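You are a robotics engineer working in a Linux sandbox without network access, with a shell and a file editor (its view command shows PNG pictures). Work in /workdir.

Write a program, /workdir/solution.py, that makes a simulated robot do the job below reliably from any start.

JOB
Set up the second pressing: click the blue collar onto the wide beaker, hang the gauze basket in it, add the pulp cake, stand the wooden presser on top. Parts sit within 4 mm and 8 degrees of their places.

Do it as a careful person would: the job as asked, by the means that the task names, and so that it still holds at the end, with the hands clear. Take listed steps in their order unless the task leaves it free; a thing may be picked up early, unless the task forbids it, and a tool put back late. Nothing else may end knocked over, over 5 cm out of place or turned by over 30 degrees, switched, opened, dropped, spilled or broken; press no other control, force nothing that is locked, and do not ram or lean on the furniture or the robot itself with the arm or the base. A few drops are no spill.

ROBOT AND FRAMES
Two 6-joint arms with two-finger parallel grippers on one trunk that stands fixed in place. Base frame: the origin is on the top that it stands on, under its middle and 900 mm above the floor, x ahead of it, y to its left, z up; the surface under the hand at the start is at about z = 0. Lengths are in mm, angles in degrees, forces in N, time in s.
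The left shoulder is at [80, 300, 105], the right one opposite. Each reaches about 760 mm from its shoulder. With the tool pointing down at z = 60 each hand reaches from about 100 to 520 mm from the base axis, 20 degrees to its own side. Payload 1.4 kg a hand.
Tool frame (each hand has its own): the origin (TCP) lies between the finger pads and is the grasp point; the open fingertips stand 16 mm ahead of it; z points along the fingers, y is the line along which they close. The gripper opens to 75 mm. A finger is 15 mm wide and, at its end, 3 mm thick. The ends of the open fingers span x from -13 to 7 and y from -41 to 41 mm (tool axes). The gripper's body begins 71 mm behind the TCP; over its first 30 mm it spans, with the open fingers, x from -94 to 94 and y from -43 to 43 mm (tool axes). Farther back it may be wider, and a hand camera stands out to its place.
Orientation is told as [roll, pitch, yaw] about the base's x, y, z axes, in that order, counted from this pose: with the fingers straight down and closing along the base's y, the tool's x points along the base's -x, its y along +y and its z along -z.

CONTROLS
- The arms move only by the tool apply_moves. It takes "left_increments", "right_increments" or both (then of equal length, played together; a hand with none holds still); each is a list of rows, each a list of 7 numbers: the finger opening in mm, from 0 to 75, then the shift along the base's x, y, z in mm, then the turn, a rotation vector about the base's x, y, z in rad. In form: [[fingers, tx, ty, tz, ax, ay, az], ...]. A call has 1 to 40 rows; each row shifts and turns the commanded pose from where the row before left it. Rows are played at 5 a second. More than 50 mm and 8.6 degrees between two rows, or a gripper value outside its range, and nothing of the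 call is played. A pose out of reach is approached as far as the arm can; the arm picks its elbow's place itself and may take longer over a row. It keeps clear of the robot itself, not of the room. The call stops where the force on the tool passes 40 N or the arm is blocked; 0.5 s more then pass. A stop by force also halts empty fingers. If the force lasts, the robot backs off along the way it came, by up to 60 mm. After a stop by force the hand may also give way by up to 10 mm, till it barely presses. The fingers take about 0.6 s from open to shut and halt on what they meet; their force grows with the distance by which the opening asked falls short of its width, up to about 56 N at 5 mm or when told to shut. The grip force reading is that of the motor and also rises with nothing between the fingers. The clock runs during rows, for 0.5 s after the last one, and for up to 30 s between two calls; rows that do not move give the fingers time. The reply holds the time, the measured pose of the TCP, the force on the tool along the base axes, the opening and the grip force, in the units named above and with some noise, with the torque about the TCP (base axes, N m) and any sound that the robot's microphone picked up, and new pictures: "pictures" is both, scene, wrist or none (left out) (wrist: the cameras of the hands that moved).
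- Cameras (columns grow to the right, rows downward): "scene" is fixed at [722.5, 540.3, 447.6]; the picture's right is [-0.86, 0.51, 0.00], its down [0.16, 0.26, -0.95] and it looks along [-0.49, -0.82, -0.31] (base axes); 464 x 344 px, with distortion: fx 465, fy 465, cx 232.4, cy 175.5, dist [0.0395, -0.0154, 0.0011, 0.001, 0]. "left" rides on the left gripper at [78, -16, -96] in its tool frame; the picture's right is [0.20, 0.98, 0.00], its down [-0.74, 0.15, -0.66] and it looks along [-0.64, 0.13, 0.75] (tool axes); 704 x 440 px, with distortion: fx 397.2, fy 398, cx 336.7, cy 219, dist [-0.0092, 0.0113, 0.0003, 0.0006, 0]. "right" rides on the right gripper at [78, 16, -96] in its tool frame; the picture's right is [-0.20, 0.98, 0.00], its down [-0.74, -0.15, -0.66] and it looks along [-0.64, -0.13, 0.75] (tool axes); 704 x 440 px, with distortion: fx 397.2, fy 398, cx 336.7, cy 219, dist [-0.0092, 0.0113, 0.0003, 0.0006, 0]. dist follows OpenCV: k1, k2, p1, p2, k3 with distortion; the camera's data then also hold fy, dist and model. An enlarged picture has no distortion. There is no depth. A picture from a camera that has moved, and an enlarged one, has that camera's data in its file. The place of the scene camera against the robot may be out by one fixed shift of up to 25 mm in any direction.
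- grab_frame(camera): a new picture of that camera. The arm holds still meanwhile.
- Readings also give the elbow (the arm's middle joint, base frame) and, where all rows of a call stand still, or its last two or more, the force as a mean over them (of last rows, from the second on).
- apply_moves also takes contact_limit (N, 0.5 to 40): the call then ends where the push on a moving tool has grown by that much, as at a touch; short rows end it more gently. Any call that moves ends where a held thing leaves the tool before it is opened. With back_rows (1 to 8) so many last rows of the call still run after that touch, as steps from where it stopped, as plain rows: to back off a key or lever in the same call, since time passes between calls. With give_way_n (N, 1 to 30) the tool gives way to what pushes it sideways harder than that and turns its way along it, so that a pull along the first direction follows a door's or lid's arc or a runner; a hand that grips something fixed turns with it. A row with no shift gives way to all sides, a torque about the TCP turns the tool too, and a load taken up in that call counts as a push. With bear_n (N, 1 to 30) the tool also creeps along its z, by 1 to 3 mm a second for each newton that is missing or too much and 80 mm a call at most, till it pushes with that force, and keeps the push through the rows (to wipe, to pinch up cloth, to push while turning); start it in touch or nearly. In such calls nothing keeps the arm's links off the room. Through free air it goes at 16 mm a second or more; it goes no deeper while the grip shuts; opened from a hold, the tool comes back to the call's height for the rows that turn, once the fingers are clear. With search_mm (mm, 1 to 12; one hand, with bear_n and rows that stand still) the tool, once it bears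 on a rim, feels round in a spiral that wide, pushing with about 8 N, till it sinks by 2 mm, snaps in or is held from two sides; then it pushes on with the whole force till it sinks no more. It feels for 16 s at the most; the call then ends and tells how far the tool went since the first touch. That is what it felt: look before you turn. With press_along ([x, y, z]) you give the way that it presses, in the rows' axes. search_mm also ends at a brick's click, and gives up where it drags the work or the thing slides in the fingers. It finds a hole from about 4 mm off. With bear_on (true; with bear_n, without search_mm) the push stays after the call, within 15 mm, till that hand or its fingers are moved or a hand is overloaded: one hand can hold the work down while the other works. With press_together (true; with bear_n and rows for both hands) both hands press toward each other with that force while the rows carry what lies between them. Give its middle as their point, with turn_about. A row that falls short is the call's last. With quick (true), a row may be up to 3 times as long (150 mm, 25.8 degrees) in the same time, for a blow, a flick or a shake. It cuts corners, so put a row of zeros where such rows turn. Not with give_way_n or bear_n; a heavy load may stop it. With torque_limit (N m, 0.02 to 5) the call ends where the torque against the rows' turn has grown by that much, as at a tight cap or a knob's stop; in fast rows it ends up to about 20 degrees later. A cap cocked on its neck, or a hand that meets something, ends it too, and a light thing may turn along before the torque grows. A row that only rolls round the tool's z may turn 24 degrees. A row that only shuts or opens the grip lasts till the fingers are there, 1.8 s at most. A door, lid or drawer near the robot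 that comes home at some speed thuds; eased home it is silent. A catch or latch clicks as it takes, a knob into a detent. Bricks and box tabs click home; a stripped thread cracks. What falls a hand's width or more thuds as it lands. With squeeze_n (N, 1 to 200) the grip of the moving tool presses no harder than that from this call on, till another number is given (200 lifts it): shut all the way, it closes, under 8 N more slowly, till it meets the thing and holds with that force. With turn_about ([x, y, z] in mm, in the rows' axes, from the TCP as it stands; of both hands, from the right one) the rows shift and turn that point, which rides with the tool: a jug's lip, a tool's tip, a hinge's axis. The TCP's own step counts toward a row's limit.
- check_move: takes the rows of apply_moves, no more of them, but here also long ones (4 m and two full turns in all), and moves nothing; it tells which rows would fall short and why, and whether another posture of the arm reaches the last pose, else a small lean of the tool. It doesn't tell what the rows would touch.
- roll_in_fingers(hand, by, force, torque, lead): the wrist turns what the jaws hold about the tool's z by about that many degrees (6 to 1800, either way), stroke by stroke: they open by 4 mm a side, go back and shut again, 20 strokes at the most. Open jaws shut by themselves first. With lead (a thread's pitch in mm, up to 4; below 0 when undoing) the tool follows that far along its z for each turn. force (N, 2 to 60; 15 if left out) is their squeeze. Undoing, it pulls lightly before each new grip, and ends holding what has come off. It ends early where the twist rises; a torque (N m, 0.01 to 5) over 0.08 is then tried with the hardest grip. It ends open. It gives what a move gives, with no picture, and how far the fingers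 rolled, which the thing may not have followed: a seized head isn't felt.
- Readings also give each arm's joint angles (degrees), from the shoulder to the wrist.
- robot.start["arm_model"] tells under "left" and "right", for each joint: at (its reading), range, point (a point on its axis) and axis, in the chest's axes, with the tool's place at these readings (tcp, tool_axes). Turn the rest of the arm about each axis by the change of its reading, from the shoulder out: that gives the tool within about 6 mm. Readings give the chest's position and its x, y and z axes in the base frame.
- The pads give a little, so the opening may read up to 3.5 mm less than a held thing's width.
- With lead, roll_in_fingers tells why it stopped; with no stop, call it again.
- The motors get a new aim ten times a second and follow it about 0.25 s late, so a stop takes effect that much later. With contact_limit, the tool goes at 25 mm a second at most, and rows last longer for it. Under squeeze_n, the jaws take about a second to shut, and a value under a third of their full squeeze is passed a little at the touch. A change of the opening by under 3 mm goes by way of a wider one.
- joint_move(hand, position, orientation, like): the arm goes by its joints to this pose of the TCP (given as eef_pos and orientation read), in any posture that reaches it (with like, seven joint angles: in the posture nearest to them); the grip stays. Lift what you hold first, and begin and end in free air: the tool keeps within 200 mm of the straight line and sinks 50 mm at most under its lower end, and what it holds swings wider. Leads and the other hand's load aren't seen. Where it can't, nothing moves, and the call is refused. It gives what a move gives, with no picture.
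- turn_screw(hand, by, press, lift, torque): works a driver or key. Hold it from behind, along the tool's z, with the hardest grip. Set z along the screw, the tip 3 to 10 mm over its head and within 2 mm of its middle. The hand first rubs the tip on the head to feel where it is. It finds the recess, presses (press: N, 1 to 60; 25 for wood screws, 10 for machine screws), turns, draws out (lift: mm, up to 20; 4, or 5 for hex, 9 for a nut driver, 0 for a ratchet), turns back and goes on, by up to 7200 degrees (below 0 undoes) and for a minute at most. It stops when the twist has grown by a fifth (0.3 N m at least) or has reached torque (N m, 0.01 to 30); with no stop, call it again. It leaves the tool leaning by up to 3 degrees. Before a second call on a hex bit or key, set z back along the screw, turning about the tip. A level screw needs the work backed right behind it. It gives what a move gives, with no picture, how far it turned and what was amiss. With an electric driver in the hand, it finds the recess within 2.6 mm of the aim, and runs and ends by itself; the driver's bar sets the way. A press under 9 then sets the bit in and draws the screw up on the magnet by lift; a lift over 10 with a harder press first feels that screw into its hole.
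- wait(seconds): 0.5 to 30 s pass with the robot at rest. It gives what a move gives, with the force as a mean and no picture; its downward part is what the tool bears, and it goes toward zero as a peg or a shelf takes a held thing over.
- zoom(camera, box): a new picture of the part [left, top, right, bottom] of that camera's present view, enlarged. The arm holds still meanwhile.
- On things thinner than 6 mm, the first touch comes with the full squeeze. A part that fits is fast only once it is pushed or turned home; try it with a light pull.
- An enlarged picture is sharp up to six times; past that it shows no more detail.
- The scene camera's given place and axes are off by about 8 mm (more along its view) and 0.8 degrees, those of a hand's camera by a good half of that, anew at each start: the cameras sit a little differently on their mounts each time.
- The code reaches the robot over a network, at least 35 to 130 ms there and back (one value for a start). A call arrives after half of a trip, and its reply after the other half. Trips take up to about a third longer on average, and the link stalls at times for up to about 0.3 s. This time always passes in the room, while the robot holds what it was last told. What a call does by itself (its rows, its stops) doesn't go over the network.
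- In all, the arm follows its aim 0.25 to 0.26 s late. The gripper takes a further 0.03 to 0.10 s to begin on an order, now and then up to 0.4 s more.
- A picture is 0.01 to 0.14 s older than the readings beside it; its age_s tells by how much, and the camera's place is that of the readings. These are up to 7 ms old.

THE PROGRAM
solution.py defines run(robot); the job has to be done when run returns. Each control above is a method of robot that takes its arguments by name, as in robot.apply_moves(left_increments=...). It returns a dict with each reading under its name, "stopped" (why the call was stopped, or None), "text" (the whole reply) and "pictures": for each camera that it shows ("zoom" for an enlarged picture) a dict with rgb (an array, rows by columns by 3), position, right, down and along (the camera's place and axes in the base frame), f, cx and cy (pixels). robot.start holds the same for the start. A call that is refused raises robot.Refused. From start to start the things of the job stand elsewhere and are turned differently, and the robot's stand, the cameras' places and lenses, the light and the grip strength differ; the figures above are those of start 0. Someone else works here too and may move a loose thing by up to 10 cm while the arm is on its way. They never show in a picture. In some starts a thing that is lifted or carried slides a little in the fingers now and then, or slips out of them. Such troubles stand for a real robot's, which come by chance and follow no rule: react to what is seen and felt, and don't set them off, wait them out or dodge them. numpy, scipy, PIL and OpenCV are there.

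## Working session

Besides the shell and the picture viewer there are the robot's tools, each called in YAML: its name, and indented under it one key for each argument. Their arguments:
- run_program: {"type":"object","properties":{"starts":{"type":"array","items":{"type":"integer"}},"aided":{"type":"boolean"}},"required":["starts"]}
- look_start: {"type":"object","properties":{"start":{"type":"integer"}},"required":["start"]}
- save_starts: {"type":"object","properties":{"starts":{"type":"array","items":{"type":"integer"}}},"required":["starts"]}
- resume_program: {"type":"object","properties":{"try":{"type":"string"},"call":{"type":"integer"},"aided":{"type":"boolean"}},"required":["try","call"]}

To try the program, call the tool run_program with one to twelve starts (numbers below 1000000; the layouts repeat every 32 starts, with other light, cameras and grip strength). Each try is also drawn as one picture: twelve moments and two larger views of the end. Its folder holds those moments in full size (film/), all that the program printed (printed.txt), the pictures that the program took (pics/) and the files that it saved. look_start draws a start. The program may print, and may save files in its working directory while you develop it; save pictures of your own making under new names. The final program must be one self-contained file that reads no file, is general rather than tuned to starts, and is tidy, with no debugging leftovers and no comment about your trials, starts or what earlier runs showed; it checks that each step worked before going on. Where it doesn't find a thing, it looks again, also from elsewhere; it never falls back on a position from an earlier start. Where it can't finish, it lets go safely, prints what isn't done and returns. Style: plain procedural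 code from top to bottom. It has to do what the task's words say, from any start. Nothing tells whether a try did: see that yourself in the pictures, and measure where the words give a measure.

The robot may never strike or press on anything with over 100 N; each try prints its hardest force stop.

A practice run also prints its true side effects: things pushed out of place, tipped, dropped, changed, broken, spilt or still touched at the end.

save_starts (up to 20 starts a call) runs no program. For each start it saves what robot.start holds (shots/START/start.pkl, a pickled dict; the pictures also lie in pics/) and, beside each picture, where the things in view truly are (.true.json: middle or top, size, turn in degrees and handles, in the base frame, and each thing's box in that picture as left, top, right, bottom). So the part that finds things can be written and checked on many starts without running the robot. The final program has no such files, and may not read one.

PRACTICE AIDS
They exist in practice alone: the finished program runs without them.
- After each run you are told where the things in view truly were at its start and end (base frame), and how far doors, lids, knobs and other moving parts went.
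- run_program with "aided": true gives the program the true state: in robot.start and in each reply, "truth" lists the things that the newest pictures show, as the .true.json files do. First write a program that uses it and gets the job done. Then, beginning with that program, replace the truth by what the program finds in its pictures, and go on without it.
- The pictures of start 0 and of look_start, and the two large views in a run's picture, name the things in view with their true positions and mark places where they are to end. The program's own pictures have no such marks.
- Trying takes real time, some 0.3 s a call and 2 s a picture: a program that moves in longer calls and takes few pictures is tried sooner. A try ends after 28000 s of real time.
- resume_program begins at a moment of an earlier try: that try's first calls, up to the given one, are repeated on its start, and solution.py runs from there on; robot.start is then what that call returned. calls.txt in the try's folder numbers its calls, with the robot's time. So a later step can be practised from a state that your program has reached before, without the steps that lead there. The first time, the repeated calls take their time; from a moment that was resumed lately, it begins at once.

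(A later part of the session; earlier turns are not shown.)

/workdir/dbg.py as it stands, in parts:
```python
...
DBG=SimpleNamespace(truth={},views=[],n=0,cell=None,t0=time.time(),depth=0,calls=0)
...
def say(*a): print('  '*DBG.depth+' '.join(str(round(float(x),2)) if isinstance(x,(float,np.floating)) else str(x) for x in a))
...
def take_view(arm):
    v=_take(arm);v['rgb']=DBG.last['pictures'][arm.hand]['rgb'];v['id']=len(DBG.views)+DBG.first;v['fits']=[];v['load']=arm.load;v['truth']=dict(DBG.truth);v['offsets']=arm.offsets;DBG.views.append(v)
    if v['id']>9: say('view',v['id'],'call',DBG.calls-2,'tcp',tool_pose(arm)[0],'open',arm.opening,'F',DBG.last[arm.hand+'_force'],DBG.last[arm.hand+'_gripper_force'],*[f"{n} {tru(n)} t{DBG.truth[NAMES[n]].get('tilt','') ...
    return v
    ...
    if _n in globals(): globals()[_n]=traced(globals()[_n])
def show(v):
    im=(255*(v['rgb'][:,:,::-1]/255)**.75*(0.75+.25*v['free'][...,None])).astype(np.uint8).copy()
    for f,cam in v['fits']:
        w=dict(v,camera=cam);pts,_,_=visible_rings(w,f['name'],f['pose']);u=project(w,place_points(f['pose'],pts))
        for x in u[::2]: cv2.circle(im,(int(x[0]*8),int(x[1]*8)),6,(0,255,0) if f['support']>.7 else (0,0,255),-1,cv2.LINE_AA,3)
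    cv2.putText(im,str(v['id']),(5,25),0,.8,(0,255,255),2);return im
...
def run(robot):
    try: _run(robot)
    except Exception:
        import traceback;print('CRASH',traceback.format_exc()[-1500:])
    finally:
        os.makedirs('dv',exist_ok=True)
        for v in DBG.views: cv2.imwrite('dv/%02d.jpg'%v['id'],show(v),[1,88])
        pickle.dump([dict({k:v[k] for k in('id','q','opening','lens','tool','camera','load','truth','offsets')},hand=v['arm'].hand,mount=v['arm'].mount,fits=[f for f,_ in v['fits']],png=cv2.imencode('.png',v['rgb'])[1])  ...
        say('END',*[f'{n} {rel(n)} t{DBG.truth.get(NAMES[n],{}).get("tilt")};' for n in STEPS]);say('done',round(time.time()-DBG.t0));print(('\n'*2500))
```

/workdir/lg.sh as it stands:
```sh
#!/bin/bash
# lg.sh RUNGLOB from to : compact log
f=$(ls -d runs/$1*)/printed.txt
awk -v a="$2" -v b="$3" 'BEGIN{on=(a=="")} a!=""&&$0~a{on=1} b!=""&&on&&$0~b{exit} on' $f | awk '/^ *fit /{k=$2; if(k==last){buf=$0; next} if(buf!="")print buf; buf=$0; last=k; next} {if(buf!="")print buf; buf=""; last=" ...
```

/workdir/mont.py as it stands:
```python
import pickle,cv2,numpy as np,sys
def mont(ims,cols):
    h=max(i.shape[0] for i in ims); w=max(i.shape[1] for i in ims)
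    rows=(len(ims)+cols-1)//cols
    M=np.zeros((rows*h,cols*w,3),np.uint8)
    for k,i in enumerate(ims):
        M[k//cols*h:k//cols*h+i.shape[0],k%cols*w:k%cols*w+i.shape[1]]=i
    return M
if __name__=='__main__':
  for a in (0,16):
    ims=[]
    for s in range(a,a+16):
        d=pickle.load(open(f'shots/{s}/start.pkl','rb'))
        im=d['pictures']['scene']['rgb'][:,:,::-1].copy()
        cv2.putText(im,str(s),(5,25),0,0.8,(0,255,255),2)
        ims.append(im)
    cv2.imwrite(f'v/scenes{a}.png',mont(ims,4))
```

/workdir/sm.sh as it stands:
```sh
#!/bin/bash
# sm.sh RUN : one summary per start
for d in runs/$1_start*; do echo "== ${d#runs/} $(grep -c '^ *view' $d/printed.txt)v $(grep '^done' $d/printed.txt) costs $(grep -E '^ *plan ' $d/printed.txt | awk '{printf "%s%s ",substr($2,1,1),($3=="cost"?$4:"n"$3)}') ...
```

run_program:
  starts: [146,149,139,152,162,163,164,172,173,175,176,182]
  aided: true

```text
start 146: the program ran to its end; ended at 396 s after 196 calls; force stops 0; side effects: none; picture: runs/029_start146/film.png
truly, at the start (base frame, mm): wide steel beaker middle [228.0, -285.0, 40.0], turned -90.0 degrees; gauze basket middle [158.0, -456.0, 30.0], turned -113.0 degrees; pulp cake middle [369.0, -373.0, 15.0], turned -86.0 degrees; wooden presser middle [345.0, -255.0, 39.0], turned -90.0 degrees; blue collar middle [165.0, -134.0, 8.0], turned -8.0 degrees; mixer speed dial middle [524.0, -356.0, 89.0], turned to -0.0 degrees (shut 0.0, open 105.0); steel saucer middle [369.0, -373.0, 4.0], turned -86.0 degrees; teaspoon middle [500.0, 265.0, 7.0], turned -6.0 degrees; mixer reset button middle [590.0, -296.0, 86.0], slid to -0.0 (shut 0.0, open 3.0); square bowl middle [341.0, 117.0, 32.0], turned -78.0 degrees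; square plate middle [296.0, 156.0, 8.0], turned -85.0 degrees; steel tumbler middle [344.0, -487.0, 53.0], turned -90.0 degrees; strainer middle [447.0, -94.0, 76.0], turned -139.0 degrees; mixer grinder middle [628.0, -402.0, 100.0], turned -132.0 degrees; mixer cord middle [497.0, -523.0, 18.0]; chilli paste bowl middle [235.0, 97.0, 18.0], turned -90.0 degrees
truly, at the end (base frame, mm): wide steel beaker middle [228.0, -285.0, 40.0], turned -90.0 degrees; gauze basket middle [212.0, -318.0, 75.0], turned -114.0 degrees; wooden presser middle [226.0, -286.0, 114.0], turned 166.0 degrees; blue collar middle [238.0, -316.0, 78.0], turned -71.0 degrees; square plate middle [296.0, 156.0, 8.0], turned -85.0 degrees; steel saucer middle [369.0, -373.0, 4.0], turned -86.0 degrees; steel tumbler middle [344.0, -487.0, 53.0], turned -90.0 degrees; square bowl middle [341.0, 117.0, 32.0], turned -78.0 degrees; chilli paste bowl middle [235.0, 97.0, 18.0], turned -90.0 degrees; mixer speed dial middle [524.0, -356.0, 89.0], turned to -0.0 degrees (shut 0.0, open 105.0); strainer middle [447.0, -94.0, 76.0], turned -139.0 degrees; mixer reset button middle [590.0, -296.0, 86.0], slid to -0.0 (shut 0.0, open 3.0); mixer cord middle [497.0, -523.0, 18.0]; peeled garlic clove middle [210.0, -628.0, 8.0]; garlic bowl middle [220.0, -630.0, 12.0], turned -90.0 degrees; coconut pulp middle [511.0, -40.0, 67.0]
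truly, parts that move: mixer speed dial turns from 0 (shut) to 105 (open) degrees: -0 at the start, -0 to -0 on the way, -0 at the end; mixer reset button slides from 0 (shut) to 3 (open) mm: -0 at the start, -0 to -0 on the way, -0 at the end; mixer coupler turns from 0 (shut) to 360 (open) degrees: -0 at the start, -0 to -0 on the way, -0 at the end; kitchen scale tare button slides from 0 (shut) to 2 (open) mm: -0 at the start, -0 to -0 on the way, -0 at the end

start 149: the program did not end by itself; ended at 209 s after 84 calls; force stops 0; side effects: none; picture: runs/029_start149/film.png
truly, at the start (base frame, mm): wide steel beaker middle [228.0, -285.0, 40.0], turned -90.0 degrees; gauze basket middle [48.0, -474.0, 30.0], turned -168.0 degrees; pulp cake middle [388.0, -361.0, 15.0], turned -93.0 degrees; wooden presser middle [345.0, -255.0, 39.0], turned -90.0 degrees; blue collar middle [219.0, -106.0, 8.0], turned 23.0 degrees; steel saucer middle [388.0, -361.0, 4.0], turned -93.0 degrees; mixer speed dial middle [524.0, -356.0, 89.0], turned to -0.0 degrees (shut 0.0, open 105.0); teaspoon middle [500.0, 265.0, 7.0], turned -6.0 degrees; mixer reset button middle [590.0, -296.0, 86.0], slid to -0.0 (shut 0.0, open 3.0); square bowl middle [341.0, 117.0, 32.0], turned -78.0 degrees; square plate middle [296.0, 156.0, 8.0], turned -85.0 degrees; steel tumbler middle [344.0, -487.0, 53.0], turned -90.0 degrees; strainer middle [447.0, -94.0, 76.0], turned -139.0 degrees; mixer grinder middle [628.0, -402.0, 100.0], turned -132.0 degrees; mixer coupler middle [628.0, -402.0, 184.0], turned to -0.0 degrees (shut 0.0, open 360.0); mixer cord middle [497.0, -523.0, 18.0]
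truly, at the end (base frame, mm): wide steel beaker middle [228.0, -285.0, 40.0], turned -90.0 degrees; gauze basket middle [48.0, -474.0, 30.0], turned -168.0 degrees; pulp cake middle [388.0, -361.0, 15.0], turned -93.0 degrees; wooden presser middle [345.0, -255.0, 39.0], turned -90.0 degrees; blue collar middle [242.0, -314.0, 78.0], turned -64.0 degrees; peeled garlic clove middle [210.0, -628.0, 8.0]; garlic bowl middle [220.0, -630.0, 12.0], turned -90.0 degrees; peeled garlic clove middle [230.0, -631.0, 8.0]; steel tumbler middle [344.0, -487.0, 53.0], turned -90.0 degrees; square plate middle [296.0, 156.0, 8.0], turned -85.0 degrees; steel saucer middle [388.0, -361.0, 4.0], turned -93.0 degrees; square bowl middle [341.0, 117.0, 32.0], turned -78.0 degrees; chilli paste bowl middle [235.0, 97.0, 18.0], turned -90.0 degrees; mixer cord middle [497.0, -523.0, 18.0]; teaspoon middle [500.0, 265.0, 7.0], turned -6.0 degrees; mixer speed dial middle [524.0, -356.0, 89.0], turned to -0.0 degrees (shut 0.0, open 105.0)
truly, parts that move: mixer speed dial turns from 0 (shut) to 105 (open) degrees: -0 at the start, -0 to -0 on the way, -0 at the end; mixer reset button slides from 0 (shut) to 3 (open) mm: -0 at the start, -0 to -0 on the way, -0 at the end; mixer coupler turns from 0 (shut) to 360 (open) degrees: -0 at the start, -0 to -0 on the way, -0 at the end; top left counter unit drawer slides from 0 (shut) to 475 (open) mm: 0 at the start, 0 to 0 on the way, 0 at the end
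ilt 1 open 22.1
      view 21 call 58 tcp [ 271.6 -256.5  115.2] open 22.1 F [2.8, -0.2, 0.7] 34.7 collar [ 228.3 -285.5   96. ] t1
        fit collar seen 0.56 sup 0.91 [ 229.  -284.9   96.6] tilt [-0.1 -0.4] moved [0.1 0.  0. ] err [0.8 0.6 0.6]
        fit beaker seen 0.33 sup 0.99 [ 228.7 -284.3   -0.2] tilt [0. 0.] moved [-0.4  0.5 -0.2] err [ 0.7  0.7 -0.2]
    LINE collar True err [ 0.1 -0.   0.8] pre [-0.4  0.5  0.6]
            H 59 rel [-0.2  0.2 21. ] t 172.9 z 110 inhand [-34.2 -54.4  15.1] tilt 1 open 22.1
            H 60 rel [-0.2  0.2 17. ] t 173.9 z 105 inhand [-34.  -55.1  14.7] tilt 0 open 22.1
            H 61 rel [-0.2  0.2 14. ] t 174.9 z 102 inhand [-34.1 -54.9  14.7] tilt 0 open 22.1
            H 62 rel [-1.2  0.2 11. ] t 175.8 z 99 inhand [-33.7 -55.1  15.2] tilt 0 open 22.1
            H 63 rel [-0.2  0.2  7. ] t 176.8 z 94 inhand [-33.9 -55.1  14.9] tilt 0 open 22.1
            H 64 rel [-0.2  0.2  3. ] t 177.8 z 90 inhand [-34.3 -54.3  14.7] tilt 0 open 22.1
            H 65 rel [-0.2  0.2  1. ] t 178.7 z 88 inhand [-34.3 -54.5  14.8] tilt 0 open 22.1
            H 66 rel [-0.2  0.2  0. ] t 179.7 z 87 inhand [-34.4 -55.   14.9] tilt 0 open 22.1
      TEXT heard: snap
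      relax [ -0.9  -1.6 -10.9] F [0.4, -0.9, 4.0]
            H 67 rel [-0.2  0.2  0. ] t 180.7 z 87 inhand [-34.4 -55.3  14.7] tilt 0 open 22.1
    LOWER collar True rel [-0.2  0.2  0. ] est [ 0.4  0.4 -0.8]
          H 68 rel [-0.2  0.2  0. ] t 182.0 z 87 inhand [-35.5 -55.   14.9] tilt 0 open 46.0
  > in_place collar t 396
      view 22 call 72 tcp [ 254.6 -287.8  252.7] open 0.0 F [1.5, 0.7, -2.8] 41.5 collar [ 227.8 -284.8   70. ] t0
        fit collar seen 1.0 sup 0.97 [ 228.6 -284.8   70.4] tilt [ 1.5 -0.7] moved [0.1 0.6 0.4] err [ 0.9 -0.1  0.4]
    SEAT collar [-0.5  0.   0.4  1.5 -0.7] true [-0.2  0.2  0. ] 0
> do_step basket t 402
  > plan_transfer basket t 409
  plan right cost 8.8 side 1.0 pitch 22.0 pick_yaw -180.0 put_yaw -45.0
  > pick t 411
    > sight collar t 411
      view 23 call 75 tcp [ 227.4 -214.7  152.2] open 26.0 F [2.0, 0.0, 2.1] 0.0 basket [  82.7 -466.6    0. ] t0
        fit collar seen 0.91 sup 0.75 [ 229.5 -283.3   71.1] tilt [ 0.5 -0.2] moved [0.3 1.  1.1] err [1.7 1.5 1.1]
    > sight basket t 418
      view 24 call 77 tcp [ 180.3 -538.   150. ] open 26.0 F [-1.8, 3.1, -3.6] 0.0 basket [  82.7 -466.6    0. ] t0
        fit basket seen 1.0 sup 0.96 [  78.4 -468.7   -0.3] tilt [1.4 0.5] moved [ 3.3 -1.9  3.8] err [-4.3 -2.1 -0.3]

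start 139: the program ran to its end; ended at 438 s after 223 calls; force stops 0; side effects: none; picture: runs/029_start139/film.png
truly, at the start (base frame, mm): wide steel beaker middle [228.0, 115.0, 40.0], turned -90.0 degrees; gauze basket middle [163.0, -118.0, 30.0], turned -178.0 degrees; pulp cake middle [388.0, 56.0, 15.0], turned -94.0 degrees; wooden presser middle [165.0, -6.0, 39.0], turned 153.0 degrees; blue collar middle [250.0, 301.0, 8.0], turned 5.0 degrees; strainer middle [445.0, 308.0, 76.0], turned -141.0 degrees; coconut pulp middle [510.0, 360.0, 67.0]; steel pot middle [513.0, 361.0, 50.0], turned -90.0 degrees; kitchen scale tare button middle [545.0, -264.0, 19.0], slid to -0.0 (shut 0.0, open 2.0); garlic bowl middle [220.0, -230.0, 12.0], turned -90.0 degrees; mixer cord middle [497.0, -123.0, 18.0]; steel tumbler middle [344.0, -87.0, 53.0], turned -90.0 degrees; mixer plug middle [260.0, -473.0, 210.0], turned -180.0 degrees; kitchen scale middle [600.0, -350.0, 9.0], turned 180.0 degrees; square bowl middle [341.0, 517.0, 32.0], turned -78.0 degrees; steel saucer middle [388.0, 56.0, 4.0], turned -94.0 degrees
truly, at the end (base frame, mm): wide steel beaker middle [228.0, 115.0, 40.0], turned -90.0 degrees; gauze basket middle [195.0, 131.0, 75.0], turned 156.0 degrees; wooden presser middle [226.0, 118.0, 114.0], turned 167.0 degrees; blue collar middle [258.0, 128.0, 78.0], turned 22.0 degrees; mixer plug middle [260.0, -473.0, 210.0], turned -180.0 degrees; garlic bowl middle [220.0, -230.0, 12.0], turned -90.0 degrees; peeled garlic clove middle [210.0, -228.0, 8.0]; strainer middle [445.0, 308.0, 76.0], turned -141.0 degrees; steel tumbler middle [344.0, -87.0, 53.0], turned -90.0 degrees; coconut pulp middle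 [510.0, 360.0, 67.0]; square bowl middle [341.0, 517.0, 32.0], turned -78.0 degrees; steel pot middle [513.0, 361.0, 50.0], turned -90.0 degrees; square plate middle [296.0, 556.0, 8.0], turned -85.0 degrees; steel saucer middle [388.0, 56.0, 4.0], turned -94.0 degrees; kitchen scale tare button middle [545.0, -264.0, 19.0], slid to -0.0 (shut 0.0, open 2.0); mixer cord middle [497.0, -123.0, 18.0]
truly, parts that move: kitchen scale tare button slides from 0 (shut) to 2 (open) mm: -0 at the start, -0 to -0 on the way, -0 at the end; socket switch turns from -8 (shut) to 8 (open) degrees: 8 at the start, 8 to 8 on the way, 8 at the end; mixer speed dial turns from 0 (shut) to 105 (open) degrees: -0 at the start, -0 to -0 on the way, -0 at the end; mixer coupler turns from 0 (shut) to 360 (open) degrees: -0 at the start, -0 to -0 on the way, -0 at the end; mixer reset button slides from 0 (shut) to 3 (open) mm: -0 at the start, -0 to -0 on the way, -0 at the end

start 152: the program ran to its end; ended at 578 s after 306 calls; force stops 0; side effects: none; picture: runs/029_start152/film.png
truly, at the start (base frame, mm): wide steel beaker middle [228.0, 65.0, 40.0], turned -90.0 degrees; gauze basket middle [218.0, -105.0, 30.0], turned -92.0 degrees; pulp cake middle [99.0, -29.0, 13.0], turned -163.0 degrees; wooden presser middle [345.0, 95.0, 39.0], turned -90.0 degrees; blue collar middle [255.0, 259.0, 8.0], turned 83.0 degrees; strainer middle [447.0, 257.0, 76.0], turned -139.0 degrees; coconut pulp middle [511.0, 311.0, 67.0]; steel pot middle [513.0, 311.0, 50.0], turned -90.0 degrees; kitchen scale tare button middle [545.0, -314.0, 19.0], slid to -0.0 (shut 0.0, open 2.0); steel tumbler middle [344.0, -137.0, 53.0], turned -90.0 degrees;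 mixer cord middle [497.0, -173.0, 18.0]; peeled garlic clove middle [230.0, -281.0, 8.0]; square bowl middle [341.0, 467.0, 32.0], turned -78.0 degrees; garlic bowl middle [220.0, -280.0, 12.0], turned -90.0 degrees; chilli paste bowl middle [235.0, 447.0, 18.0], turned -90.0 degrees; kitchen scale middle [600.0, -400.0, 9.0], turned 180.0 degrees
truly, at the end (base frame, mm): wide steel beaker middle [228.0, 65.0, 40.0], turned -90.0 degrees; gauze basket middle [240.0, 32.0, 75.0], turned -72.0 degrees; wooden presser middle [228.0, 66.0, 114.0], turned -105.0 degrees; blue collar middle [239.0, 96.0, 78.0], turned 71.0 degrees; mixer plug middle [260.0, -523.0, 210.0], turned -180.0 degrees; peeled garlic clove middle [230.0, -281.0, 8.0]; garlic bowl middle [220.0, -280.0, 12.0], turned -90.0 degrees; chilli paste bowl middle [235.0, 447.0, 18.0], turned -90.0 degrees; strainer middle [447.0, 257.0, 76.0], turned -139.0 degrees; steel tumbler middle [344.0, -137.0, 53.0], turned -90.0 degrees; square bowl middle [341.0, 467.0, 32.0], turned -78.0 degrees; coconut pulp middle [511.0, 311.0, 67.0]; square plate middle [296.0, 506.0, 8.0], turned -85.0 degrees; steel pot middle [513.0, 311.0, 50.0], turned -90.0 degrees; mixer cord middle [497.0, -173.0, 18.0]; kitchen scale tare button middle [545.0, -314.0, 19.0], slid to -0.0 (shut 0.0, open 2.0)
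truly, parts that move: kitchen scale tare button slides from 0 (shut) to 2 (open) mm: -0 at the start, -0 to -0 on the way, -0 at the end; mixer speed dial turns from 0 (shut) to 105 (open) degrees: -0 at the start, -0 to -0 on the way, -0 at the end; mixer coupler turns from 0 (shut) to 360 (open) degrees: -0 at the start, -0 to -0 on the way, -0 at the end; top right counter unit drawer slides from 0 (shut) to 475 (open) mm: 0 at the start, 0 to 0 on the way, 0 at the end; mixer reset button slides from 0 (shut) to 3 (open) mm: -0 at the start, -0 to -0 on the way, -0 at the end

start 162: the program ran to its end; ended at 457 s after 249 calls; force stops 0; side effects: none; picture: runs/029_start162/film.png
truly, at the start (base frame, mm): wide steel beaker middle [228.0, 15.0, 40.0], turned -90.0 degrees; gauze basket middle [200.0, -159.0, 30.0], turned -93.0 degrees; pulp cake middle [394.0, -64.0, 15.0], turned -94.0 degrees; wooden presser middle [345.0, 45.0, 39.0], turned -90.0 degrees; blue collar middle [195.0, 201.0, 8.0], turned -92.0 degrees; strainer middle [448.0, 206.0, 76.0], turned -139.0 degrees; coconut pulp middle [514.0, 259.0, 67.0]; steel tumbler middle [344.0, -187.0, 53.0], turned -90.0 degrees; steel pot middle [513.0, 261.0, 50.0], turned -90.0 degrees; mixer cord middle [497.0, -223.0, 18.0]; square bowl middle [341.0, 417.0, 32.0], turned -78.0 degrees; kitchen scale tare button middle [545.0, -364.0, 19.0], slid to -0.0 (shut 0.0, open 2.0); peeled garlic clove middle [230.0, -331.0, 8.0]; garlic bowl middle [220.0, -330.0, 12.0], turned -90.0 degrees; peeled garlic clove middle [210.0, -328.0, 8.0]; square plate middle [296.0, 456.0, 8.0], turned -85.0 degrees
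truly, at the end (base frame, mm): wide steel beaker middle [228.0, 15.0, 40.0], turned -90.0 degrees; gauze basket middle [218.0, -19.0, 75.0], turned -108.0 degrees; wooden presser middle [228.0, 15.0, 114.0], turned -105.0 degrees; blue collar middle [207.0, 40.0, 78.0], turned 130.0 degrees; peeled garlic clove middle [230.0, -331.0, 8.0]; garlic bowl middle [220.0, -330.0, 12.0], turned -90.0 degrees; peeled garlic clove middle [210.0, -328.0, 8.0]; steel tumbler middle [344.0, -187.0, 53.0], turned -90.0 degrees; mixer plug middle [260.0, -573.0, 210.0], turned -180.0 degrees; socket switch middle [182.0, -580.0, 209.0], turned to 8.0 degrees (shut -8.0, open 8.0); strainer middle [448.0, 206.0, 76.0], turned -139.0 degrees; coconut pulp middle [514.0, 259.0, 67.0]; steel pot middle [513.0, 261.0, 50.0], turned -90.0 degrees; mixer cord middle [497.0, -223.0, 18.0]; steel saucer middle [394.0, -64.0, 4.0], turned -94.0 degrees; kitchen scale tare button middle [545.0, -364.0, 19.0], slid to -0.0 (shut 0.0, open 2.0)
truly, parts that move: kitchen scale tare button slides from 0 (shut) to 2 (open) mm: -0 at the start, -0 to -0 on the way, -0 at the end; mixer reset button slides from 0 (shut) to 3 (open) mm: -0 at the start, -0 to -0 on the way, -0 at the end; mixer speed dial turns from 0 (shut) to 105 (open) degrees: -0 at the start, -0 to -0 on the way, -0 at the end; socket switch turns from -8 (shut) to 8 (open) degrees: 8 at the start, 8 to 8 on the way, 8 at the end

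start 163: the program ran to its end; ended at 367 s after 203 calls; force stops 0; side effects: none; picture: runs/029_start163/film.png
truly, at the start (base frame, mm): wide steel beaker middle [228.0, 65.0, 40.0], turned -90.0 degrees; gauze basket middle [189.0, -119.0, 30.0], turned -93.0 degrees; pulp cake middle [361.0, -11.0, 15.0], turned -85.0 degrees; wooden presser middle [345.0, 95.0, 39.0], turned -90.0 degrees; blue collar middle [237.0, 260.0, 8.0], turned 165.0 degrees; strainer middle [446.0, 257.0, 76.0], turned -139.0 degrees; coconut pulp middle [511.0, 311.0, 67.0]; steel pot middle [513.0, 311.0, 50.0], turned -90.0 degrees; kitchen scale tare button middle [545.0, -314.0, 19.0], slid to -0.0 (shut 0.0, open 2.0); steel tumbler middle [344.0, -137.0, 53.0], turned -90.0 degrees; mixer cord middle [497.0, -173.0, 18.0]; square bowl middle [341.0, 467.0, 32.0], turned -78.0 degrees; garlic bowl middle [220.0, -280.0, 12.0], turned -90.0 degrees; chilli paste bowl middle [235.0, 447.0, 18.0], turned -90.0 degrees; kitchen scale middle [600.0, -400.0, 9.0], turned 180.0 degrees; square plate middle [296.0, 506.0, 8.0], turned -85.0 degrees
truly, at the end (base frame, mm): wide steel beaker middle [228.0, 65.0, 40.0], turned -90.0 degrees; gauze basket middle [216.0, 32.0, 75.0], turned -111.0 degrees; wooden presser middle [228.0, 67.0, 114.0], turned -120.0 degrees; blue collar middle [205.0, 88.0, 78.0], turned 135.0 degrees; mixer plug middle [260.0, -523.0, 210.0], turned -180.0 degrees; socket switch middle [182.0, -530.0, 209.0], turned to 8.0 degrees (shut -8.0, open 8.0); peeled garlic clove middle [230.0, -281.0, 8.0]; garlic bowl middle [220.0, -280.0, 12.0], turned -90.0 degrees; peeled garlic clove middle [210.0, -278.0, 8.0]; steel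 tumbler middle [344.0, -137.0, 53.0], turned -90.0 degrees; strainer middle [446.0, 257.0, 76.0], turned -139.0 degrees; chilli paste bowl middle [235.0, 447.0, 18.0], turned -90.0 degrees; square bowl middle [341.0, 467.0, 32.0], turned -78.0 degrees; coconut pulp middle [511.0, 311.0, 67.0]; square plate middle [296.0, 506.0, 8.0], turned -85.0 degrees; steel pot middle [513.0, 311.0, 50.0], turned -90.0 degrees
truly, parts that move: kitchen scale tare button slides from 0 (shut) to 2 (open) mm: -0 at the start, -0 to -0 on the way, -0 at the end; mixer reset button slides from 0 (shut) to 3 (open) mm: -0 at the start, -0 to -0 on the way, -0 at the end; mixer speed dial turns from 0 (shut) to 105 (open) degrees: -0 at the start, -0 to -0 on the way, -0 at the end; mixer coupler turns from 0 (shut) to 360 (open) degrees: -0 at the start, -0 to -0 on the way, -0 at the end; socket switch turns from -8 (shut) to 8 (open) degrees: 8 at the start, 8 to 8 on the way, 8 at the end

start 164: the simulator could not run this start; take another

start 172: the simulator could not run this start; take another

start 173: the program ran to its end; ended at 413 s after 221 calls; force stops 0; side effects: none; picture: runs/029_start173/film.png
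truly, at the start (base frame, mm): wide steel beaker middle [163.0, 11.0, 40.0], turned -104.0 degrees; gauze basket middle [151.0, -146.0, 30.0], turned 166.0 degrees; pulp cake middle [350.0, -67.0, 15.0], turned -56.0 degrees; wooden presser middle [345.0, 45.0, 39.0], turned -90.0 degrees; blue collar middle [252.0, 203.0, 8.0], turned -106.0 degrees; strainer middle [446.0, 206.0, 76.0], turned -140.0 degrees; coconut pulp middle [512.0, 259.0, 67.0]; steel tumbler middle [344.0, -187.0, 53.0], turned -90.0 degrees; steel pot middle [513.0, 261.0, 50.0], turned -90.0 degrees; mixer cord middle [497.0, -223.0, 18.0]; square bowl middle [341.0, 417.0, 32.0], turned -78.0 degrees; kitchen scale tare button middle [545.0, -364.0, 19.0], slid to -0.0 (shut 0.0, open 2.0); garlic bowl middle [220.0, -330.0, 12.0], turned -90.0 degrees; chilli paste bowl middle [235.0, 397.0, 18.0], turned -90.0 degrees; square plate middle [296.0, 456.0, 8.0], turned -85.0 degrees; steel saucer middle [350.0, -67.0, 4.0], turned -56.0 degrees
truly, at the end (base frame, mm): wide steel beaker middle [163.0, 11.0, 40.0], turned -104.0 degrees; gauze basket middle [153.0, 45.0, 75.0], turned 105.0 degrees; pulp cake middle [165.0, 11.0, 62.0], turned 80.0 degrees; wooden presser middle [164.0, 12.0, 114.0], turned -120.0 degrees; blue collar middle [140.0, -13.0, 78.0], turned -134.0 degrees; garlic bowl middle [220.0, -330.0, 12.0], turned -90.0 degrees; steel tumbler middle [344.0, -187.0, 53.0], turned -90.0 degrees; chilli paste bowl middle [235.0, 397.0, 18.0], turned -90.0 degrees; square bowl middle [341.0, 417.0, 32.0], turned -78.0 degrees; strainer middle [446.0, 206.0, 76.0], turned -140.0 degrees; square plate middle [296.0, 456.0, 8.0], turned -85.0 degrees; coconut pulp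 middle [512.0, 259.0, 67.0]; steel pot middle [513.0, 261.0, 50.0], turned -90.0 degrees; mixer cord middle [497.0, -223.0, 18.0]; steel saucer middle [350.0, -67.0, 4.0], turned -56.0 degrees; kitchen scale tare button middle [545.0, -364.0, 19.0], slid to -0.0 (shut 0.0, open 2.0)
truly, parts that move: kitchen scale tare button slides from 0 (shut) to 2 (open) mm: -0 at the start, -0 to -0 on the way, -0 at the end; mixer speed dial turns from 0 (shut) to 105 (open) degrees: -0 at the start, -0 to -0 on the way, -0 at the end; top right counter unit drawer slides from 0 (shut) to 475 (open) mm: 0 at the start, 0 to 0 on the way, 0 at the end; mixer reset button slides from 0 (shut) to 3 (open) mm: -0 at the start, -0 to -0 on the way, -0 at the end; socket switch turns from -8 (shut) to 8 (open) degrees: 8 at the start, 8 to 8 on the way, 8 at the end

start 175: the simulator could not run this start; take another

start 176: the program ran to its end; ended at 380 s after 200 calls; force stops 0; side effects: none; picture: runs/029_start176/film.png
truly, at the start (base frame, mm): wide steel beaker middle [228.0, 65.0, 40.0], turned -90.0 degrees; gauze basket middle [177.0, -118.0, 30.0], turned 109.0 degrees; pulp cake middle [355.0, -18.0, 15.0], turned -84.0 degrees; wooden presser middle [345.0, 95.0, 39.0], turned -90.0 degrees; blue collar middle [231.0, 270.0, 8.0], turned -155.0 degrees; strainer middle [447.0, 257.0, 76.0], turned -139.0 degrees; coconut pulp middle [512.0, 310.0, 67.0]; steel pot middle [513.0, 311.0, 50.0], turned -90.0 degrees; steel tumbler middle [344.0, -137.0, 53.0], turned -90.0 degrees; kitchen scale tare button middle [545.0, -314.0, 19.0], slid to -0.0 (shut 0.0, open 2.0); mixer cord middle [497.0, -173.0, 18.0]; square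 bowl middle [341.0, 467.0, 32.0], turned -78.0 degrees; garlic bowl middle [220.0, -280.0, 12.0], turned -90.0 degrees; kitchen scale middle [600.0, -400.0, 9.0], turned 180.0 degrees; square plate middle [296.0, 506.0, 8.0], turned -85.0 degrees; mixer plug middle [260.0, -523.0, 210.0], turned -180.0 degrees
truly, at the end (base frame, mm): wide steel beaker middle [228.0, 65.0, 40.0], turned -90.0 degrees; gauze basket middle [236.0, 99.0, 75.0], turned 78.0 degrees; wooden presser middle [227.0, 64.0, 114.0], turned -120.0 degrees; blue collar middle [195.0, 66.0, 78.0], turned 178.0 degrees; mixer plug middle [260.0, -523.0, 210.0], turned -180.0 degrees; socket switch middle [182.0, -530.0, 209.0], turned to 8.0 degrees (shut -8.0, open 8.0); peeled garlic clove middle [230.0, -281.0, 8.0]; garlic bowl middle [220.0, -280.0, 12.0], turned -90.0 degrees; peeled garlic clove middle [210.0, -278.0, 8.0]; steel tumbler middle [344.0, -137.0, 53.0], turned -90.0 degrees; strainer middle [447.0, 257.0, 76.0], turned -139.0 degrees; square bowl middle [341.0, 467.0, 32.0], turned -78.0 degrees; coconut pulp middle [512.0, 310.0, 67.0]; steel pot middle [513.0, 311.0, 50.0], turned -90.0 degrees; mixer cord middle [497.0, -173.0, 18.0]; kitchen scale tare button middle [545.0, -314.0, 19.0], slid to -0.0 (shut 0.0, open 2.0)
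truly, parts that move: kitchen scale tare button slides from 0 (shut) to 2 (open) mm: -0 at the start, -0 to -0 on the way, -0 at the end; mixer speed dial turns from 0 (shut) to 105 (open) degrees: -0 at the start, -0 to -0 on the way, -0 at the end; socket switch turns from -8 (shut) to 8 (open) degrees: 8 at the start, 8 to 8 on the way, 8 at the end; mixer reset button slides from 0 (shut) to 3 (open) mm: -0 at the start, -0 to -0 on the way, -0 at the end

start 182: the simulator could not run this start; take another
```

```bash
cd /workdir && ./sm.sh 029
```

```text
== 029_start139 29v done 1379 costs l22.3 l4.3 l3.8 l5.5 l11.9 
Trying the basket again: stopped in row 11 (left hand): the held thing left the tool.
END collar [-0.1 0.8 0. ] t0; basket [-0.4 0.7 0. ] t0; cake [0.6 0.4 0. ] t0; presser [-1.4 1.4 0. ] t0;
== 029_start146 26v done 1274 costs r18.4 r8.6 r8.5 r12.3 r12.6 
Trying the basket again: the basket has been turned.
END collar [-0.6 -0.3 0. ] t0; basket [-1. -0.3 0. ] t0; cake [-0.4 0.6 0. ] t0; presser [-0.4 -0.4 0. ] t0;
== 029_start149 15v  costs r4.2 r8.8 
== 029_start152 38v done 1575 costs l20.3 l28.8 r2.9 r150.6 ln28.22 ln25.5 l13.8 
Trying the collar again: stopped in row 11 (left hand): the held thing left the tool.
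END collar [0.4 0.3 0. ] t0; basket [0.6 0.5 0. ] t0; cake [-1. -1.8 0. ] t0; presser [-1. 0.2 0. ] t0;
== 029_start162 32v done 1427 costs l29.2 l7.6 r2.0 r7.2 l15.5 
Trying the collar again: the collar isn't under the hand.
END collar [-0.1 0.1 0. ] t0; basket [1.1 -0.3 0. ] t0; cake [0. -0.8 0. ] t0; presser [-1. 0.2 0. ] t0;
== 029_start163 30v done 1263 costs l4.3 r2.8 r13.6 l17.0 
END collar [-0. 0. 0.] t0; basket [0.7 0.1 0. ] t0; cake [-0.7 -0.1 0. ] t0; presser [-0.7 1.9 0. ] t0;
== 029_start164 12v  costs l4.2 r1.8 
== 029_start172 13v  costs l4.0 r13.4 
== 029_start173 27v done 1297 costs l7.0 r3.5 r7.0 ln16.58 r12.1 
END collar [-0.4 -0.6 0. ] t0; basket [-0.4 0.3 0. ] t0; cake [2.8 0.3 0. ] t0; presser [1.8 1.3 0. ] t0;
== 029_start175 12v  costs l11.0 r6.6 
== 029_start176 26v done 1250 costs l4.3 r7.6 r9.8 l16.8 
END collar [-0.5 -0.1 0. ] t0; basket [1.1 -0.6 0. ] t0; cake [-0.6 -0.3 0. ] t0; presser [-1.6 -0.3 0. ] t0;
== 029_start182 12v  costs l22.7 r2.8 r17.5 
```

```bash
cd /workdir && for s in 149 164 172 175 182; do echo == $s; ls -la --time-style=full-iso runs/029_start$s | awk '{print $5,$7,$9}' | tr '\n' ';' | cut -c1-420; echo; tail -2 runs/029_start$s/printed.txt | cut -c1-200; tail -1 runs/029_start$s/calls.txt 2>/dev/null; done; free -m; cat /sys/fs/cgroup/memory.events /sys/fs/cgroup/memory.peak /sys/fs/cgroup/memory.max 2>/dev/null; dmesg 2>/dev/null | tail -5; ps aux --sort=-rss | head -5 | cut -c1-200; du -sh runs; df -h /workdir | tail -1
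```

```text
== 149
  ;4096 18:33:11.438540322 .;4096 18:24:05.698564830 ..;1878 00:00:00.000000000 calls.txt;17361 18:30:16.050247716 cp_basket_72.pkl;15637 18:28:31.100570143 cp_collar_39.pkl;17358 18:30:09.544824029 cp_collar_70.pkl;4096 18:33:11.426540322 film;1563167 00:00:00.000000000 film.png;4096 18:32:44.998541509 pics;5686 18:30:42.878546993 printed.txt;75776 18:23:32.265441968 solution.py;

      view 24 call 77 tcp [ 180.3 -538.   150. ] open 26.0 F [-1.8, 3.1, -3.6] 0.0 basket [  82.7 -466.6    0. ] t0
        fit basket seen 1.0 sup 0.96 [  78.4 -468.7   -0.3] tilt [1.4 0.5] moved [ 3.3 -1.9  3.8] err [-4.3 -2.1 -0.3]
84 208.8 s apply_moves
== 164
  ;4096 18:40:07.186521651 .;4096 18:24:05.698564830 ..;4096 18:40:07.199348128 .link;17429 18:29:42.160772914 cp_basket_64.pkl;18499 18:33:09.003537064 cp_basket_98.pkl;18470 18:40:07.194521651 cp_cake_100.pkl;15290 18:27:32.974505712 cp_collar_24.pkl;17246 18:29:35.236892020 cp_collar_62.pkl;4096 18:33:28.622539550 pics;9472 18:40:07.186521651 printed.txt;75776 18:24:05.705181156 solution.py;

    SEAT basket [ 2.7 -1.6 -1.1 -1.6  1.1] true [ 0.5 -1.6  0. ] 0
> do_step cake t 960
== 172
  ;4096 18:32:56.498540993 .;4096 18:24:05.698564830 ..;4096 18:33:28.418539559 .link;18580 18:29:32.041588328 cp_basket_61.pkl;19592 18:32:56.500519650 cp_basket_95.pkl;16590 18:27:34.036934321 cp_collar_24.pkl;18329 18:29:26.634550417 cp_collar_59.pkl;4096 18:33:08.126540470 pics;8928 18:33:13.270540239 printed.txt;75776 18:23:32.517959312 solution.py;

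  > find basket t 574
    > sight basket t 579
== 175
  ;4096 18:29:46.874549508 .;4096 18:24:05.698564830 ..;4096 18:40:06.966200514 .link;17535 18:29:46.879215733 cp_basket_61.pkl;15819 18:27:37.550555316 cp_collar_24.pkl;17542 18:29:34.789710336 cp_collar_57.pkl;4096 18:32:54.726541072 pics;9025 18:40:06.934521662 printed.txt;75776 18:24:04.767226552 solution.py;

            H 91 rel [ 1.7 -0.9  9. ] t 198.4 z 116 inhand [38.3 50.6 19.5] tilt 1 open 3.6
            H 92 rel [ 2.5 -0.3  3. ] t 199.6 z 110 inhand [38.5 49.7 19.7] tilt 1 open 3.6
== 182
  ;4096 18:33:05.990540566 .;4096 18:24:05.698564830 ..;4096 18:33:14.310540193 .link;19619 18:29:25.682646259 cp_basket_59.pkl;20683 18:32:57.847035015 cp_basket_96.pkl;20680 18:33:05.994540566 cp_cake_98.pkl;17941 18:27:27.165559887 cp_collar_24.pkl;19613 18:29:20.150609916 cp_collar_57.pkl;4096 18:33:05.854540572 pics;9511 18:33:14.314540192 printed.txt;75776 18:24:05.352462571 solution.py;

  > pick t 548
    > sight basket t 548
               total        used        free      shared  buff/cache   available
Mem:            3984         382        3463          13         364        3602
Swap:              0           0           0
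USER       PID %CPU %MEM    VSZ   RSS TTY      STAT START   TIME COMMAND
root         1  0.4  0.3  66196 13628 ?        S<Ll 14:09   1:09 /process_api --firecracker-init --addr 0.0.0.0:2024 --max-ws-buffer-size 32768 --block-local-connections --log-vsock-port 5002 --contro
agent    18899  0.0  0.1   7112  4212 ?        R    18:50   0:00 ps aux --sort=-rss
agent      446  0.0  0.0   6152  3624 ?        Ss   14:09   0:00 bash /dev/fd/3
1.7G	runs
/dev/vda        252G  3.6G   78G   5% /
```

```bash
cd /workdir && python3 - <<'E'
s=open('dbg.py').read()
s=s.replace("v['offsets']=arm.offsets;DBG.views.append(v)","v['offsets']=arm.offsets\n    DBG.views.append(dict({k:v[k] for k in('id','q','opening','lens','tool','camera','load','truth','offsets','arm','fits')},png=cv2.imencode('.png',v['rgb'])[1],free=cv2.imencode('.png',(v['free']>.5).astype(np.uint8))[1]))")
s=s.replace("def show(v):\n","def show(v):\n    v=dict(v,rgb=cv2.imdecode(v['png'],1),free=cv2.imdecode(v['free'],0))\n")
s=s.replace("png=cv2.imencode('.png',v['rgb'])[1]) for v in DBG.views]","png=v['png']) for v in DBG.views]")
s=s.replace("say('done',round(time.time()-DBG.t0))","import resource;u=resource.getrusage(resource.RUSAGE_SELF);say('done',round(time.time()-DBG.t0),'cpu',round(u.ru_utime+u.ru_stime),'MB',u.ru_maxrss//1024)")
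open('dbg.py','w').write(s)
E
rm -rf runs/0[01]*/pics runs/02[0-7]*/pics runs/0[01]*/film
./lg.sh 029_start172 "LINE basket" | cut -c1-150| tail -22; echo; ./lg.sh 029_start139 "do_step basket" "> put" | grep -E -B2 -A3 "STOPPED" | cut -c1-150;  ./lg.sh 029_start152 "do_step collar" "> put" | grep -E -B2 -A3 "STOPPED" | cut -c1-150; ./lg.sh 029_start152 "LINE cake" "do_step presser" | grep -v "^ >" | cut -c1-150; ./lg.sh 029_start173 "LOWER cake" "do_step presser" | grep -E "SEAT|LOWER|plan"| cut -c1-150
```

```text
 H 83 rel [0.8 0.7 50. ] t 175.8 z 160 inhand [31.6 22.1 34.2] tilt 1 open 4.1
 H 84 rel [-0.2 -0.3 45. ] t 176.7 z 155 inhand [31.7 22.5 33.7] tilt 1 open 4.1
 H 85 rel [-0.2 0.7 39. ] t 177.7 z 149 inhand [31.6 23. 34.1] tilt 1 open 4.1
 H 86 rel [-0.2 0.7 32. ] t 178.6 z 142 inhand [31.3 23. 34.7] tilt 1 open 4.1
 H 87 rel [-1.2 -0.3 26. ] t 179.6 z 136 inhand [31.6 22.8 34.3] tilt 1 open 4.1
 H 88 rel [-0.2 0.7 21. ] t 180.5 z 130 inhand [31.9 22.5 33.8] tilt 1 open 4.1
 H 89 rel [-1.2 0.7 14. ] t 181.5 z 124 inhand [31.6 22.5 34. ] tilt 0 open 4.1
 H 90 rel [0.8 0.7 8. ] t 182.4 z 118 inhand [31.6 22.3 34. ] tilt 0 open 4.1
 H 91 rel [-0.2 -1.3 3. ] t 183.5 z 113 inhand [32.1 22.2 34.1] tilt 0 open 4.1
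 H 92 rel [0.8 0.7 1. ] t 184.7 z 111 inhand [31.2 21.6 34.1] tilt 0 open 4.1
 relax [-3.8 1.8 -9.1] F [1.6, 0.0, 1.8]
 H 93 rel [0.8 -0.3 1. ] t 185.8 z 111 inhand [31.9 21.5 34.1] tilt 0 open 4.1
 LOWER basket True rel [0.8 -0.3 1. ] est [0.2 0.2 -0.4]
 H 94 rel [0.8 -0.3 0. ] t 187.3 z 111 inhand [31.9 21.5 35.1] tilt 0 open 25.8
 > in_place basket t 563
 view 21 call 97 tcp [176.7 -13.8 150.2] open 0.0 F [-3.7, -3.9, -2.9] 41.7 basket [175.7 -61.7 45. ] t0
 SEAT basket None true [0.8 -0.3 0. ] 0
 view 22 call 99 tcp [189.9 -1.8 208.4] open 0.0 F [3.3, 2.7, 2.6] 41.7 basket [175.7 -61.7 45. ] t0
 SEAT basket None true [0.8 -0.3 0. ] 0
 < in_place False
 > find basket t 574
 > sight basket t 579

 H 76 rel [-25.8 -230. -32. ] t 168.5 z 76 inhand [30.3 -57.7 23.7] tilt 2 open 3.5
 H 77 rel [51.3 -151.2 -45. ] t 171.4 z 195 inhand [46.6 56.1 157. ] tilt 0 open 0.0
 STOPPED 77 stopped in row 11 (left hand): the held thing left the tool; the commanded pose is now the measured one [0.6, -0.4, 1.3]
Trying the basket again: stopped in row 11 (left hand): the held thing left the tool; the commanded pose is now the measured one.
 H 78 rel [51.3 -151.2 -45. ] t 175.0 z 196 inhand [46.9 55.1 157.4] tilt 0 open 0.0
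 > find basket t 404
 SWERVE [-25. 0. 0.]
 H 39 rel [60.5 146.8 -70. ] t 113.3 z 143 inhand [-7.1 -2.7 137.5] tilt 0 open 0.1
 STOPPED 39 stopped in row 11 (left hand): the held thing left the tool; the commanded pose is now the measured one [0.9, -0.5, 1.4]
Trying the collar again: stopped in row 11 (left hand): the held thing left the tool; the commanded pose is now the measured one.
 H 40 rel [60.5 146.8 -70. ] t 116.9 z 143 inhand [-7.4 -2.2 137.5] tilt 0 open 0.1
 > find collar t 309
 LINE cake True err [1.9 1.9 2.4] pre [1.6 1.6 3.2]
 H 174 rel [-2. -1.8 61. ] t 387.0 z 138 inhand [5.8 0.9 10.9] tilt 4 open 51.0
 H 175 rel [-2. -1.8 61. ] t 388.3 z 138 inhand [4.8 1.2 11. ] tilt 4 open 51.0
 H 176 rel [-2. -1.8 58. ] t 389.5 z 135 inhand [4.9 1.2 11.9] tilt 4 open 51.0
 H 177 rel [-2. -0.8 54. ] t 390.9 z 131 inhand [5. 1.3 12.2] tilt 4 open 51.0
 H 178 rel [-2. -0.8 51. ] t 392.2 z 128 inhand [4.4 1.3 12. ] tilt 4 open 51.0
 H 179 rel [-2. -0.8 46. ] t 393.5 z 122 inhand [4.9 1.1 11.4] tilt 4 open 51.0
 H 180 rel [-2. -1.8 40. ] t 394.7 z 117 inhand [4.5 0.7 11. ] tilt 4 open 51.0
 H 181 rel [-2. -1.8 37. ] t 396.0 z 114 inhand [5.4 1.5 11.4] tilt 4 open 51.0
 H 182 rel [-1. -0.8 34. ] t 397.2 z 111 inhand [4.9 1. 10.9] tilt 4 open 51.0
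 H 183 rel [-1. -2.8 27. ] t 398.4 z 104 inhand [4.9 0.5 12.2] tilt 4 open 51.0
 H 184 rel [-1. -0.8 38. ] t 400.1 z 116 inhand [5.5 1.2 11.3] tilt 4 open 51.0
 H 185 rel [-2. -2.8 33. ] t 401.8 z 110 inhand [5.5 1.3 11.9] tilt 4 open 51.0
 H 186 rel [-1. -0.8 32. ] t 403.1 z 109 inhand [5.1 0.6 11.9] tilt 4 open 51.0
 H 187 rel [-2. -1.8 30. ] t 404.3 z 107 inhand [5.5 1.7 11.7] tilt 4 open 51.0
 relax [-3.4 1.3 3. ] F [1.6, 3.3, 0.3]
 H 188 rel [-2. -1.8 30. ] t 405.6 z 107 inhand [5.7 -0.1 11.2] tilt 4 open 51.0
 LOWER cake True rel [-2. -1.8 30. ] est [-1. 0.9 32.3]
 H 189 rel [-2. -7.8 0. ] t 407.2 z 107 inhand [25.6 -2.1 36.9] tilt 0 open 55.8
 view 35 call 193 tcp [196.7 32.4 224.3] open 0.0 F [-1.5, 0.4, -2.4] 44.4 cake [227. 58. 49.] t0
 fit basket seen 1.0 sup 0.84 [229.6 67.2 44.8] tilt [0.3 -0.1] moved [-0.7 0.2 -0.2] err [0.5 1.4 -0.2]
 fit cake seen 0.54 sup 0.8 [229.8 60.2 48. ] tilt [0. 0.] moved [-1.5 -1. 0. ] err [2.8 2.2 -1. ]
 SEAT cake [0.2 -7. -0.9 0. 0. ] true [-2. -7.8 0. ] 0
 view 36 call 195 tcp [271.8 73.5 217.9] open 0.0 F [-0.6, 0.5, 2.1] 44.3 cake [227. 58. 49.] t0
 fit basket seen 1.0 sup 0.8 [229.3 66.6 45. ] tilt [0.2 0.1] moved [-0.2 -0.6 0. ] err [0.3 0.8 0. ]
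 fit cake seen 1.0 sup 0.84 [227.3 57.9 48. ] tilt [-0. 0.] moved [0.5 -0.9 0. ] err [0.3 -0.1 -1. ]
 SEAT cake [-2. -8.7 -1. -0. 0. ] true [-2. -7.8 0. ] 0
 < in_place False
 plan left 28.22 z [19.1 -19.1 -50.2] y 86.37 [7.5 0. 16.5] [54.7 -12.3 127.1 34.8 93.9 56.1]
 view 37 call 199 tcp [226.7 60.6 136.7] open 0.0 F [2.2, -1.3, 1.1] 42.7 cake [227. 58. 49.] t0
 fit basket seen 0.89 sup 0.86 [228.8 65.5 44.1] tilt [0.3 0.4] moved [-0.5 -1.1 -0.9] err [-0.2 -0.3 -0.9]
 relax [2.4 2.7 -11.8] F [-1.0, 0.2, 2.4]
 relax [-0.6 2.4 -3.4] F [0.4, -2.9, 1.7]
 view 38 call 215 tcp [274. 77.7 231. ] open 0.0 F [-0.6, -0.6, -1.0] 42.8 cake [227. 58. 49.] t0
 fit basket seen 1.0 sup 0.81 [229.1 65.9 44.6] tilt [0.3 0.1] moved [-0.2 -0.7 -0.4] err [0.1 0.2 -0.4]
 fit cake seen 1.0 sup 0.79 [227.9 57.6 48.6] tilt [0. -0.] moved [0.3 -0.5 0. ] err [0.9 -0.4 -0.4]
 SEAT cake [-1.2 -8.3 0. 0. -0. ] true [-2. -7.8 0. ] 0
 view 39 call 217 tcp [270.1 60.7 212.6] open 0.0 F [-3.2, 0.4, -2.6] 41.9 cake [227. 58. 49.] t0
 fit basket seen 1.0 sup 0.8 [228.6 66. 43.9] tilt [0.3 0.1] moved [-0.5 0.1 -1.1] err [-0.4 0.3 -1.1]
 fit cake seen 1.0 sup 0.82 [227.2 57.7 47.9] tilt [0. 0.] moved [0.8 -0.1 0. ] err [0.2 -0.3 -1.1]
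 SEAT cake [-1.4 -8.4 0. 0. 0. ] true [-2. -7.8 0. ] 0
 < in_place False
 plan left 25.5 z [19.1 -19.1 -50.2] y 86.37 [7.5 0. 16.5] [54.6 -12. 126.8 34.7 93.8 56. ]
 view 40 call 221 tcp [228. 60.3 137.7] open 0.0 F [2.5, -1.4, 2.2] 42.0 cake [227. 58. 49.] t0
 fit basket seen 0.86 sup 0.84 [228.8 65.6 44. ] tilt [0.3 0.4] moved [0.2 -0.5 -1. ] err [-0.2 -0.2 -1. ]
 relax [-6.1 2.6 -7.8] F [3.0, -2.0, 2.8]
 relax [-1.6 3.4 -5.8] F [0.6, -3.3, 2.0]
 view 41 call 240 tcp [275.3 78.4 229.7] open 0.0 F [0.2, -1.2, -1.6] 42.0 cake [228. 64. 49.] t0
 fit basket seen 1.0 sup 0.85 [229. 65.1 44.6] tilt [0.3 0.1] moved [0.5 -0.9 -0.4] err [0. -0.7 -0.4]
 fit cake seen 1.0 sup 0.72 [228.5 63.6 47.6] tilt [0. -0.] moved [0.3 -0.6 -0. ] err [0.5 -0.4 -1.4]
 SEAT cake [-0.5 -1.5 -1. 0. -0. ] true [-1. -1.8 0. ] 0
 LOWER cake True rel [0.8 -1.7 31. ] est [0.5 -0.8 34. ]
 SEAT cake [-1.7 -3.3 -0.7 -0. 0. ] true [0.8 -4.7 0. ] 0
 SEAT cake [-2.3 -3.8 -1.2 0. 0. ] true [0.8 -4.7 0. ] 0
 > plan_nudge t 1100
 plan left 16.58 z [9.7 -19.4 -52.7] y 72.77 [7.5 0. 16.5] [70.2 -3.3 117.5 41. 91.7 57.8]
 SEAT cake [1.4 1. -1. -0. -0. ] true [1.8 0.3 0. ] 0
```

```bash
cd /workdir && ls runs/029_start172/pics | grep -v json | tail -5; python3 - <<'E'
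import cv2,glob
from mont import mont
f=sorted(glob.glob('/workdir/runs/029_start172/pics/*.png')+glob.glob('/workdir/runs/029_start172/pics/*.jpg'))[-4:]
cv2.imwrite('/workdir/v/a.png',mont([cv2.resize(cv2.imread(x),None,fx=.85,fy=.85,interpolation=cv2.INTER_AREA) for x in f],2))
E
./lg.sh 029_start182 "do_step cake" | cut -c1-150 | head; ./lg.sh 029_start162 "do_step collar" "> put" | cut -c1-150 | head -16
```

```text
095_right.png
107_right.png
109_right.png
128_right.png
131_right.png
> do_step cake t 539
 > plan_transfer cake t 546
 plan right cost 17.5 side 1.0 pitch 15.0 pick_yaw 150.0 put_yaw 30.0
 > pick t 548
 > sight basket t 548
> do_step collar t 214
 > plan_transfer collar t 214
 plan left cost 29.2 side 1.0 pitch 0.0 pick_yaw -75.0 put_yaw -45.0
 > pick t 248
 > sight beaker t 248
 view 10 call 26 tcp [188.6 -4.3 160.5] open 46.5 F [-1.9, 4.0, -3.4] 0.0 collar [196.1 233.5 0. ] t0
 fit beaker seen 0.9 sup 1.0 [227.6 15.2 -0. ] tilt [0.9 0.4] moved [-0.4 -0.1 -0. ] err [-0.4 0.2 -0. ]
 > sight collar t 258
 view 11 call 28 tcp [238.8 331.6 147.7] open 46.5 F [2.4, -1.0, 1.5] 0.0 collar [196.1 233.5 0. ] t0
 fit collar seen 0.93 sup 0.89 [197.6 236.2 -0.1] tilt [0.6 0.1] moved [-0.1 -0.1 -0.1] err [1.4 2.7 -0.1]
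 view 12 call 31 tcp [246.8 248.5 47.9] open 46.5 F [-0.5, 0.6, 2.3] 0.1 collar [252. 220.5 0. ] t0
 fit collar seen 0.77 sup 0.06 [200.5 236.2 -0.4] tilt [-0.2 0. ] moved [3. 0.1 -0.4] err [-51.5 15.7 -0.4]
Trying the collar again: the collar isn't under the hand.
 > find collar t 283
 > sight collar t 288
 view 13 call 35 tcp [157.3 204.4 143.5] open 46.5 F [1.0, -0.1, 2.5] 0.0 collar [252. 220.5 0. ] t0
```

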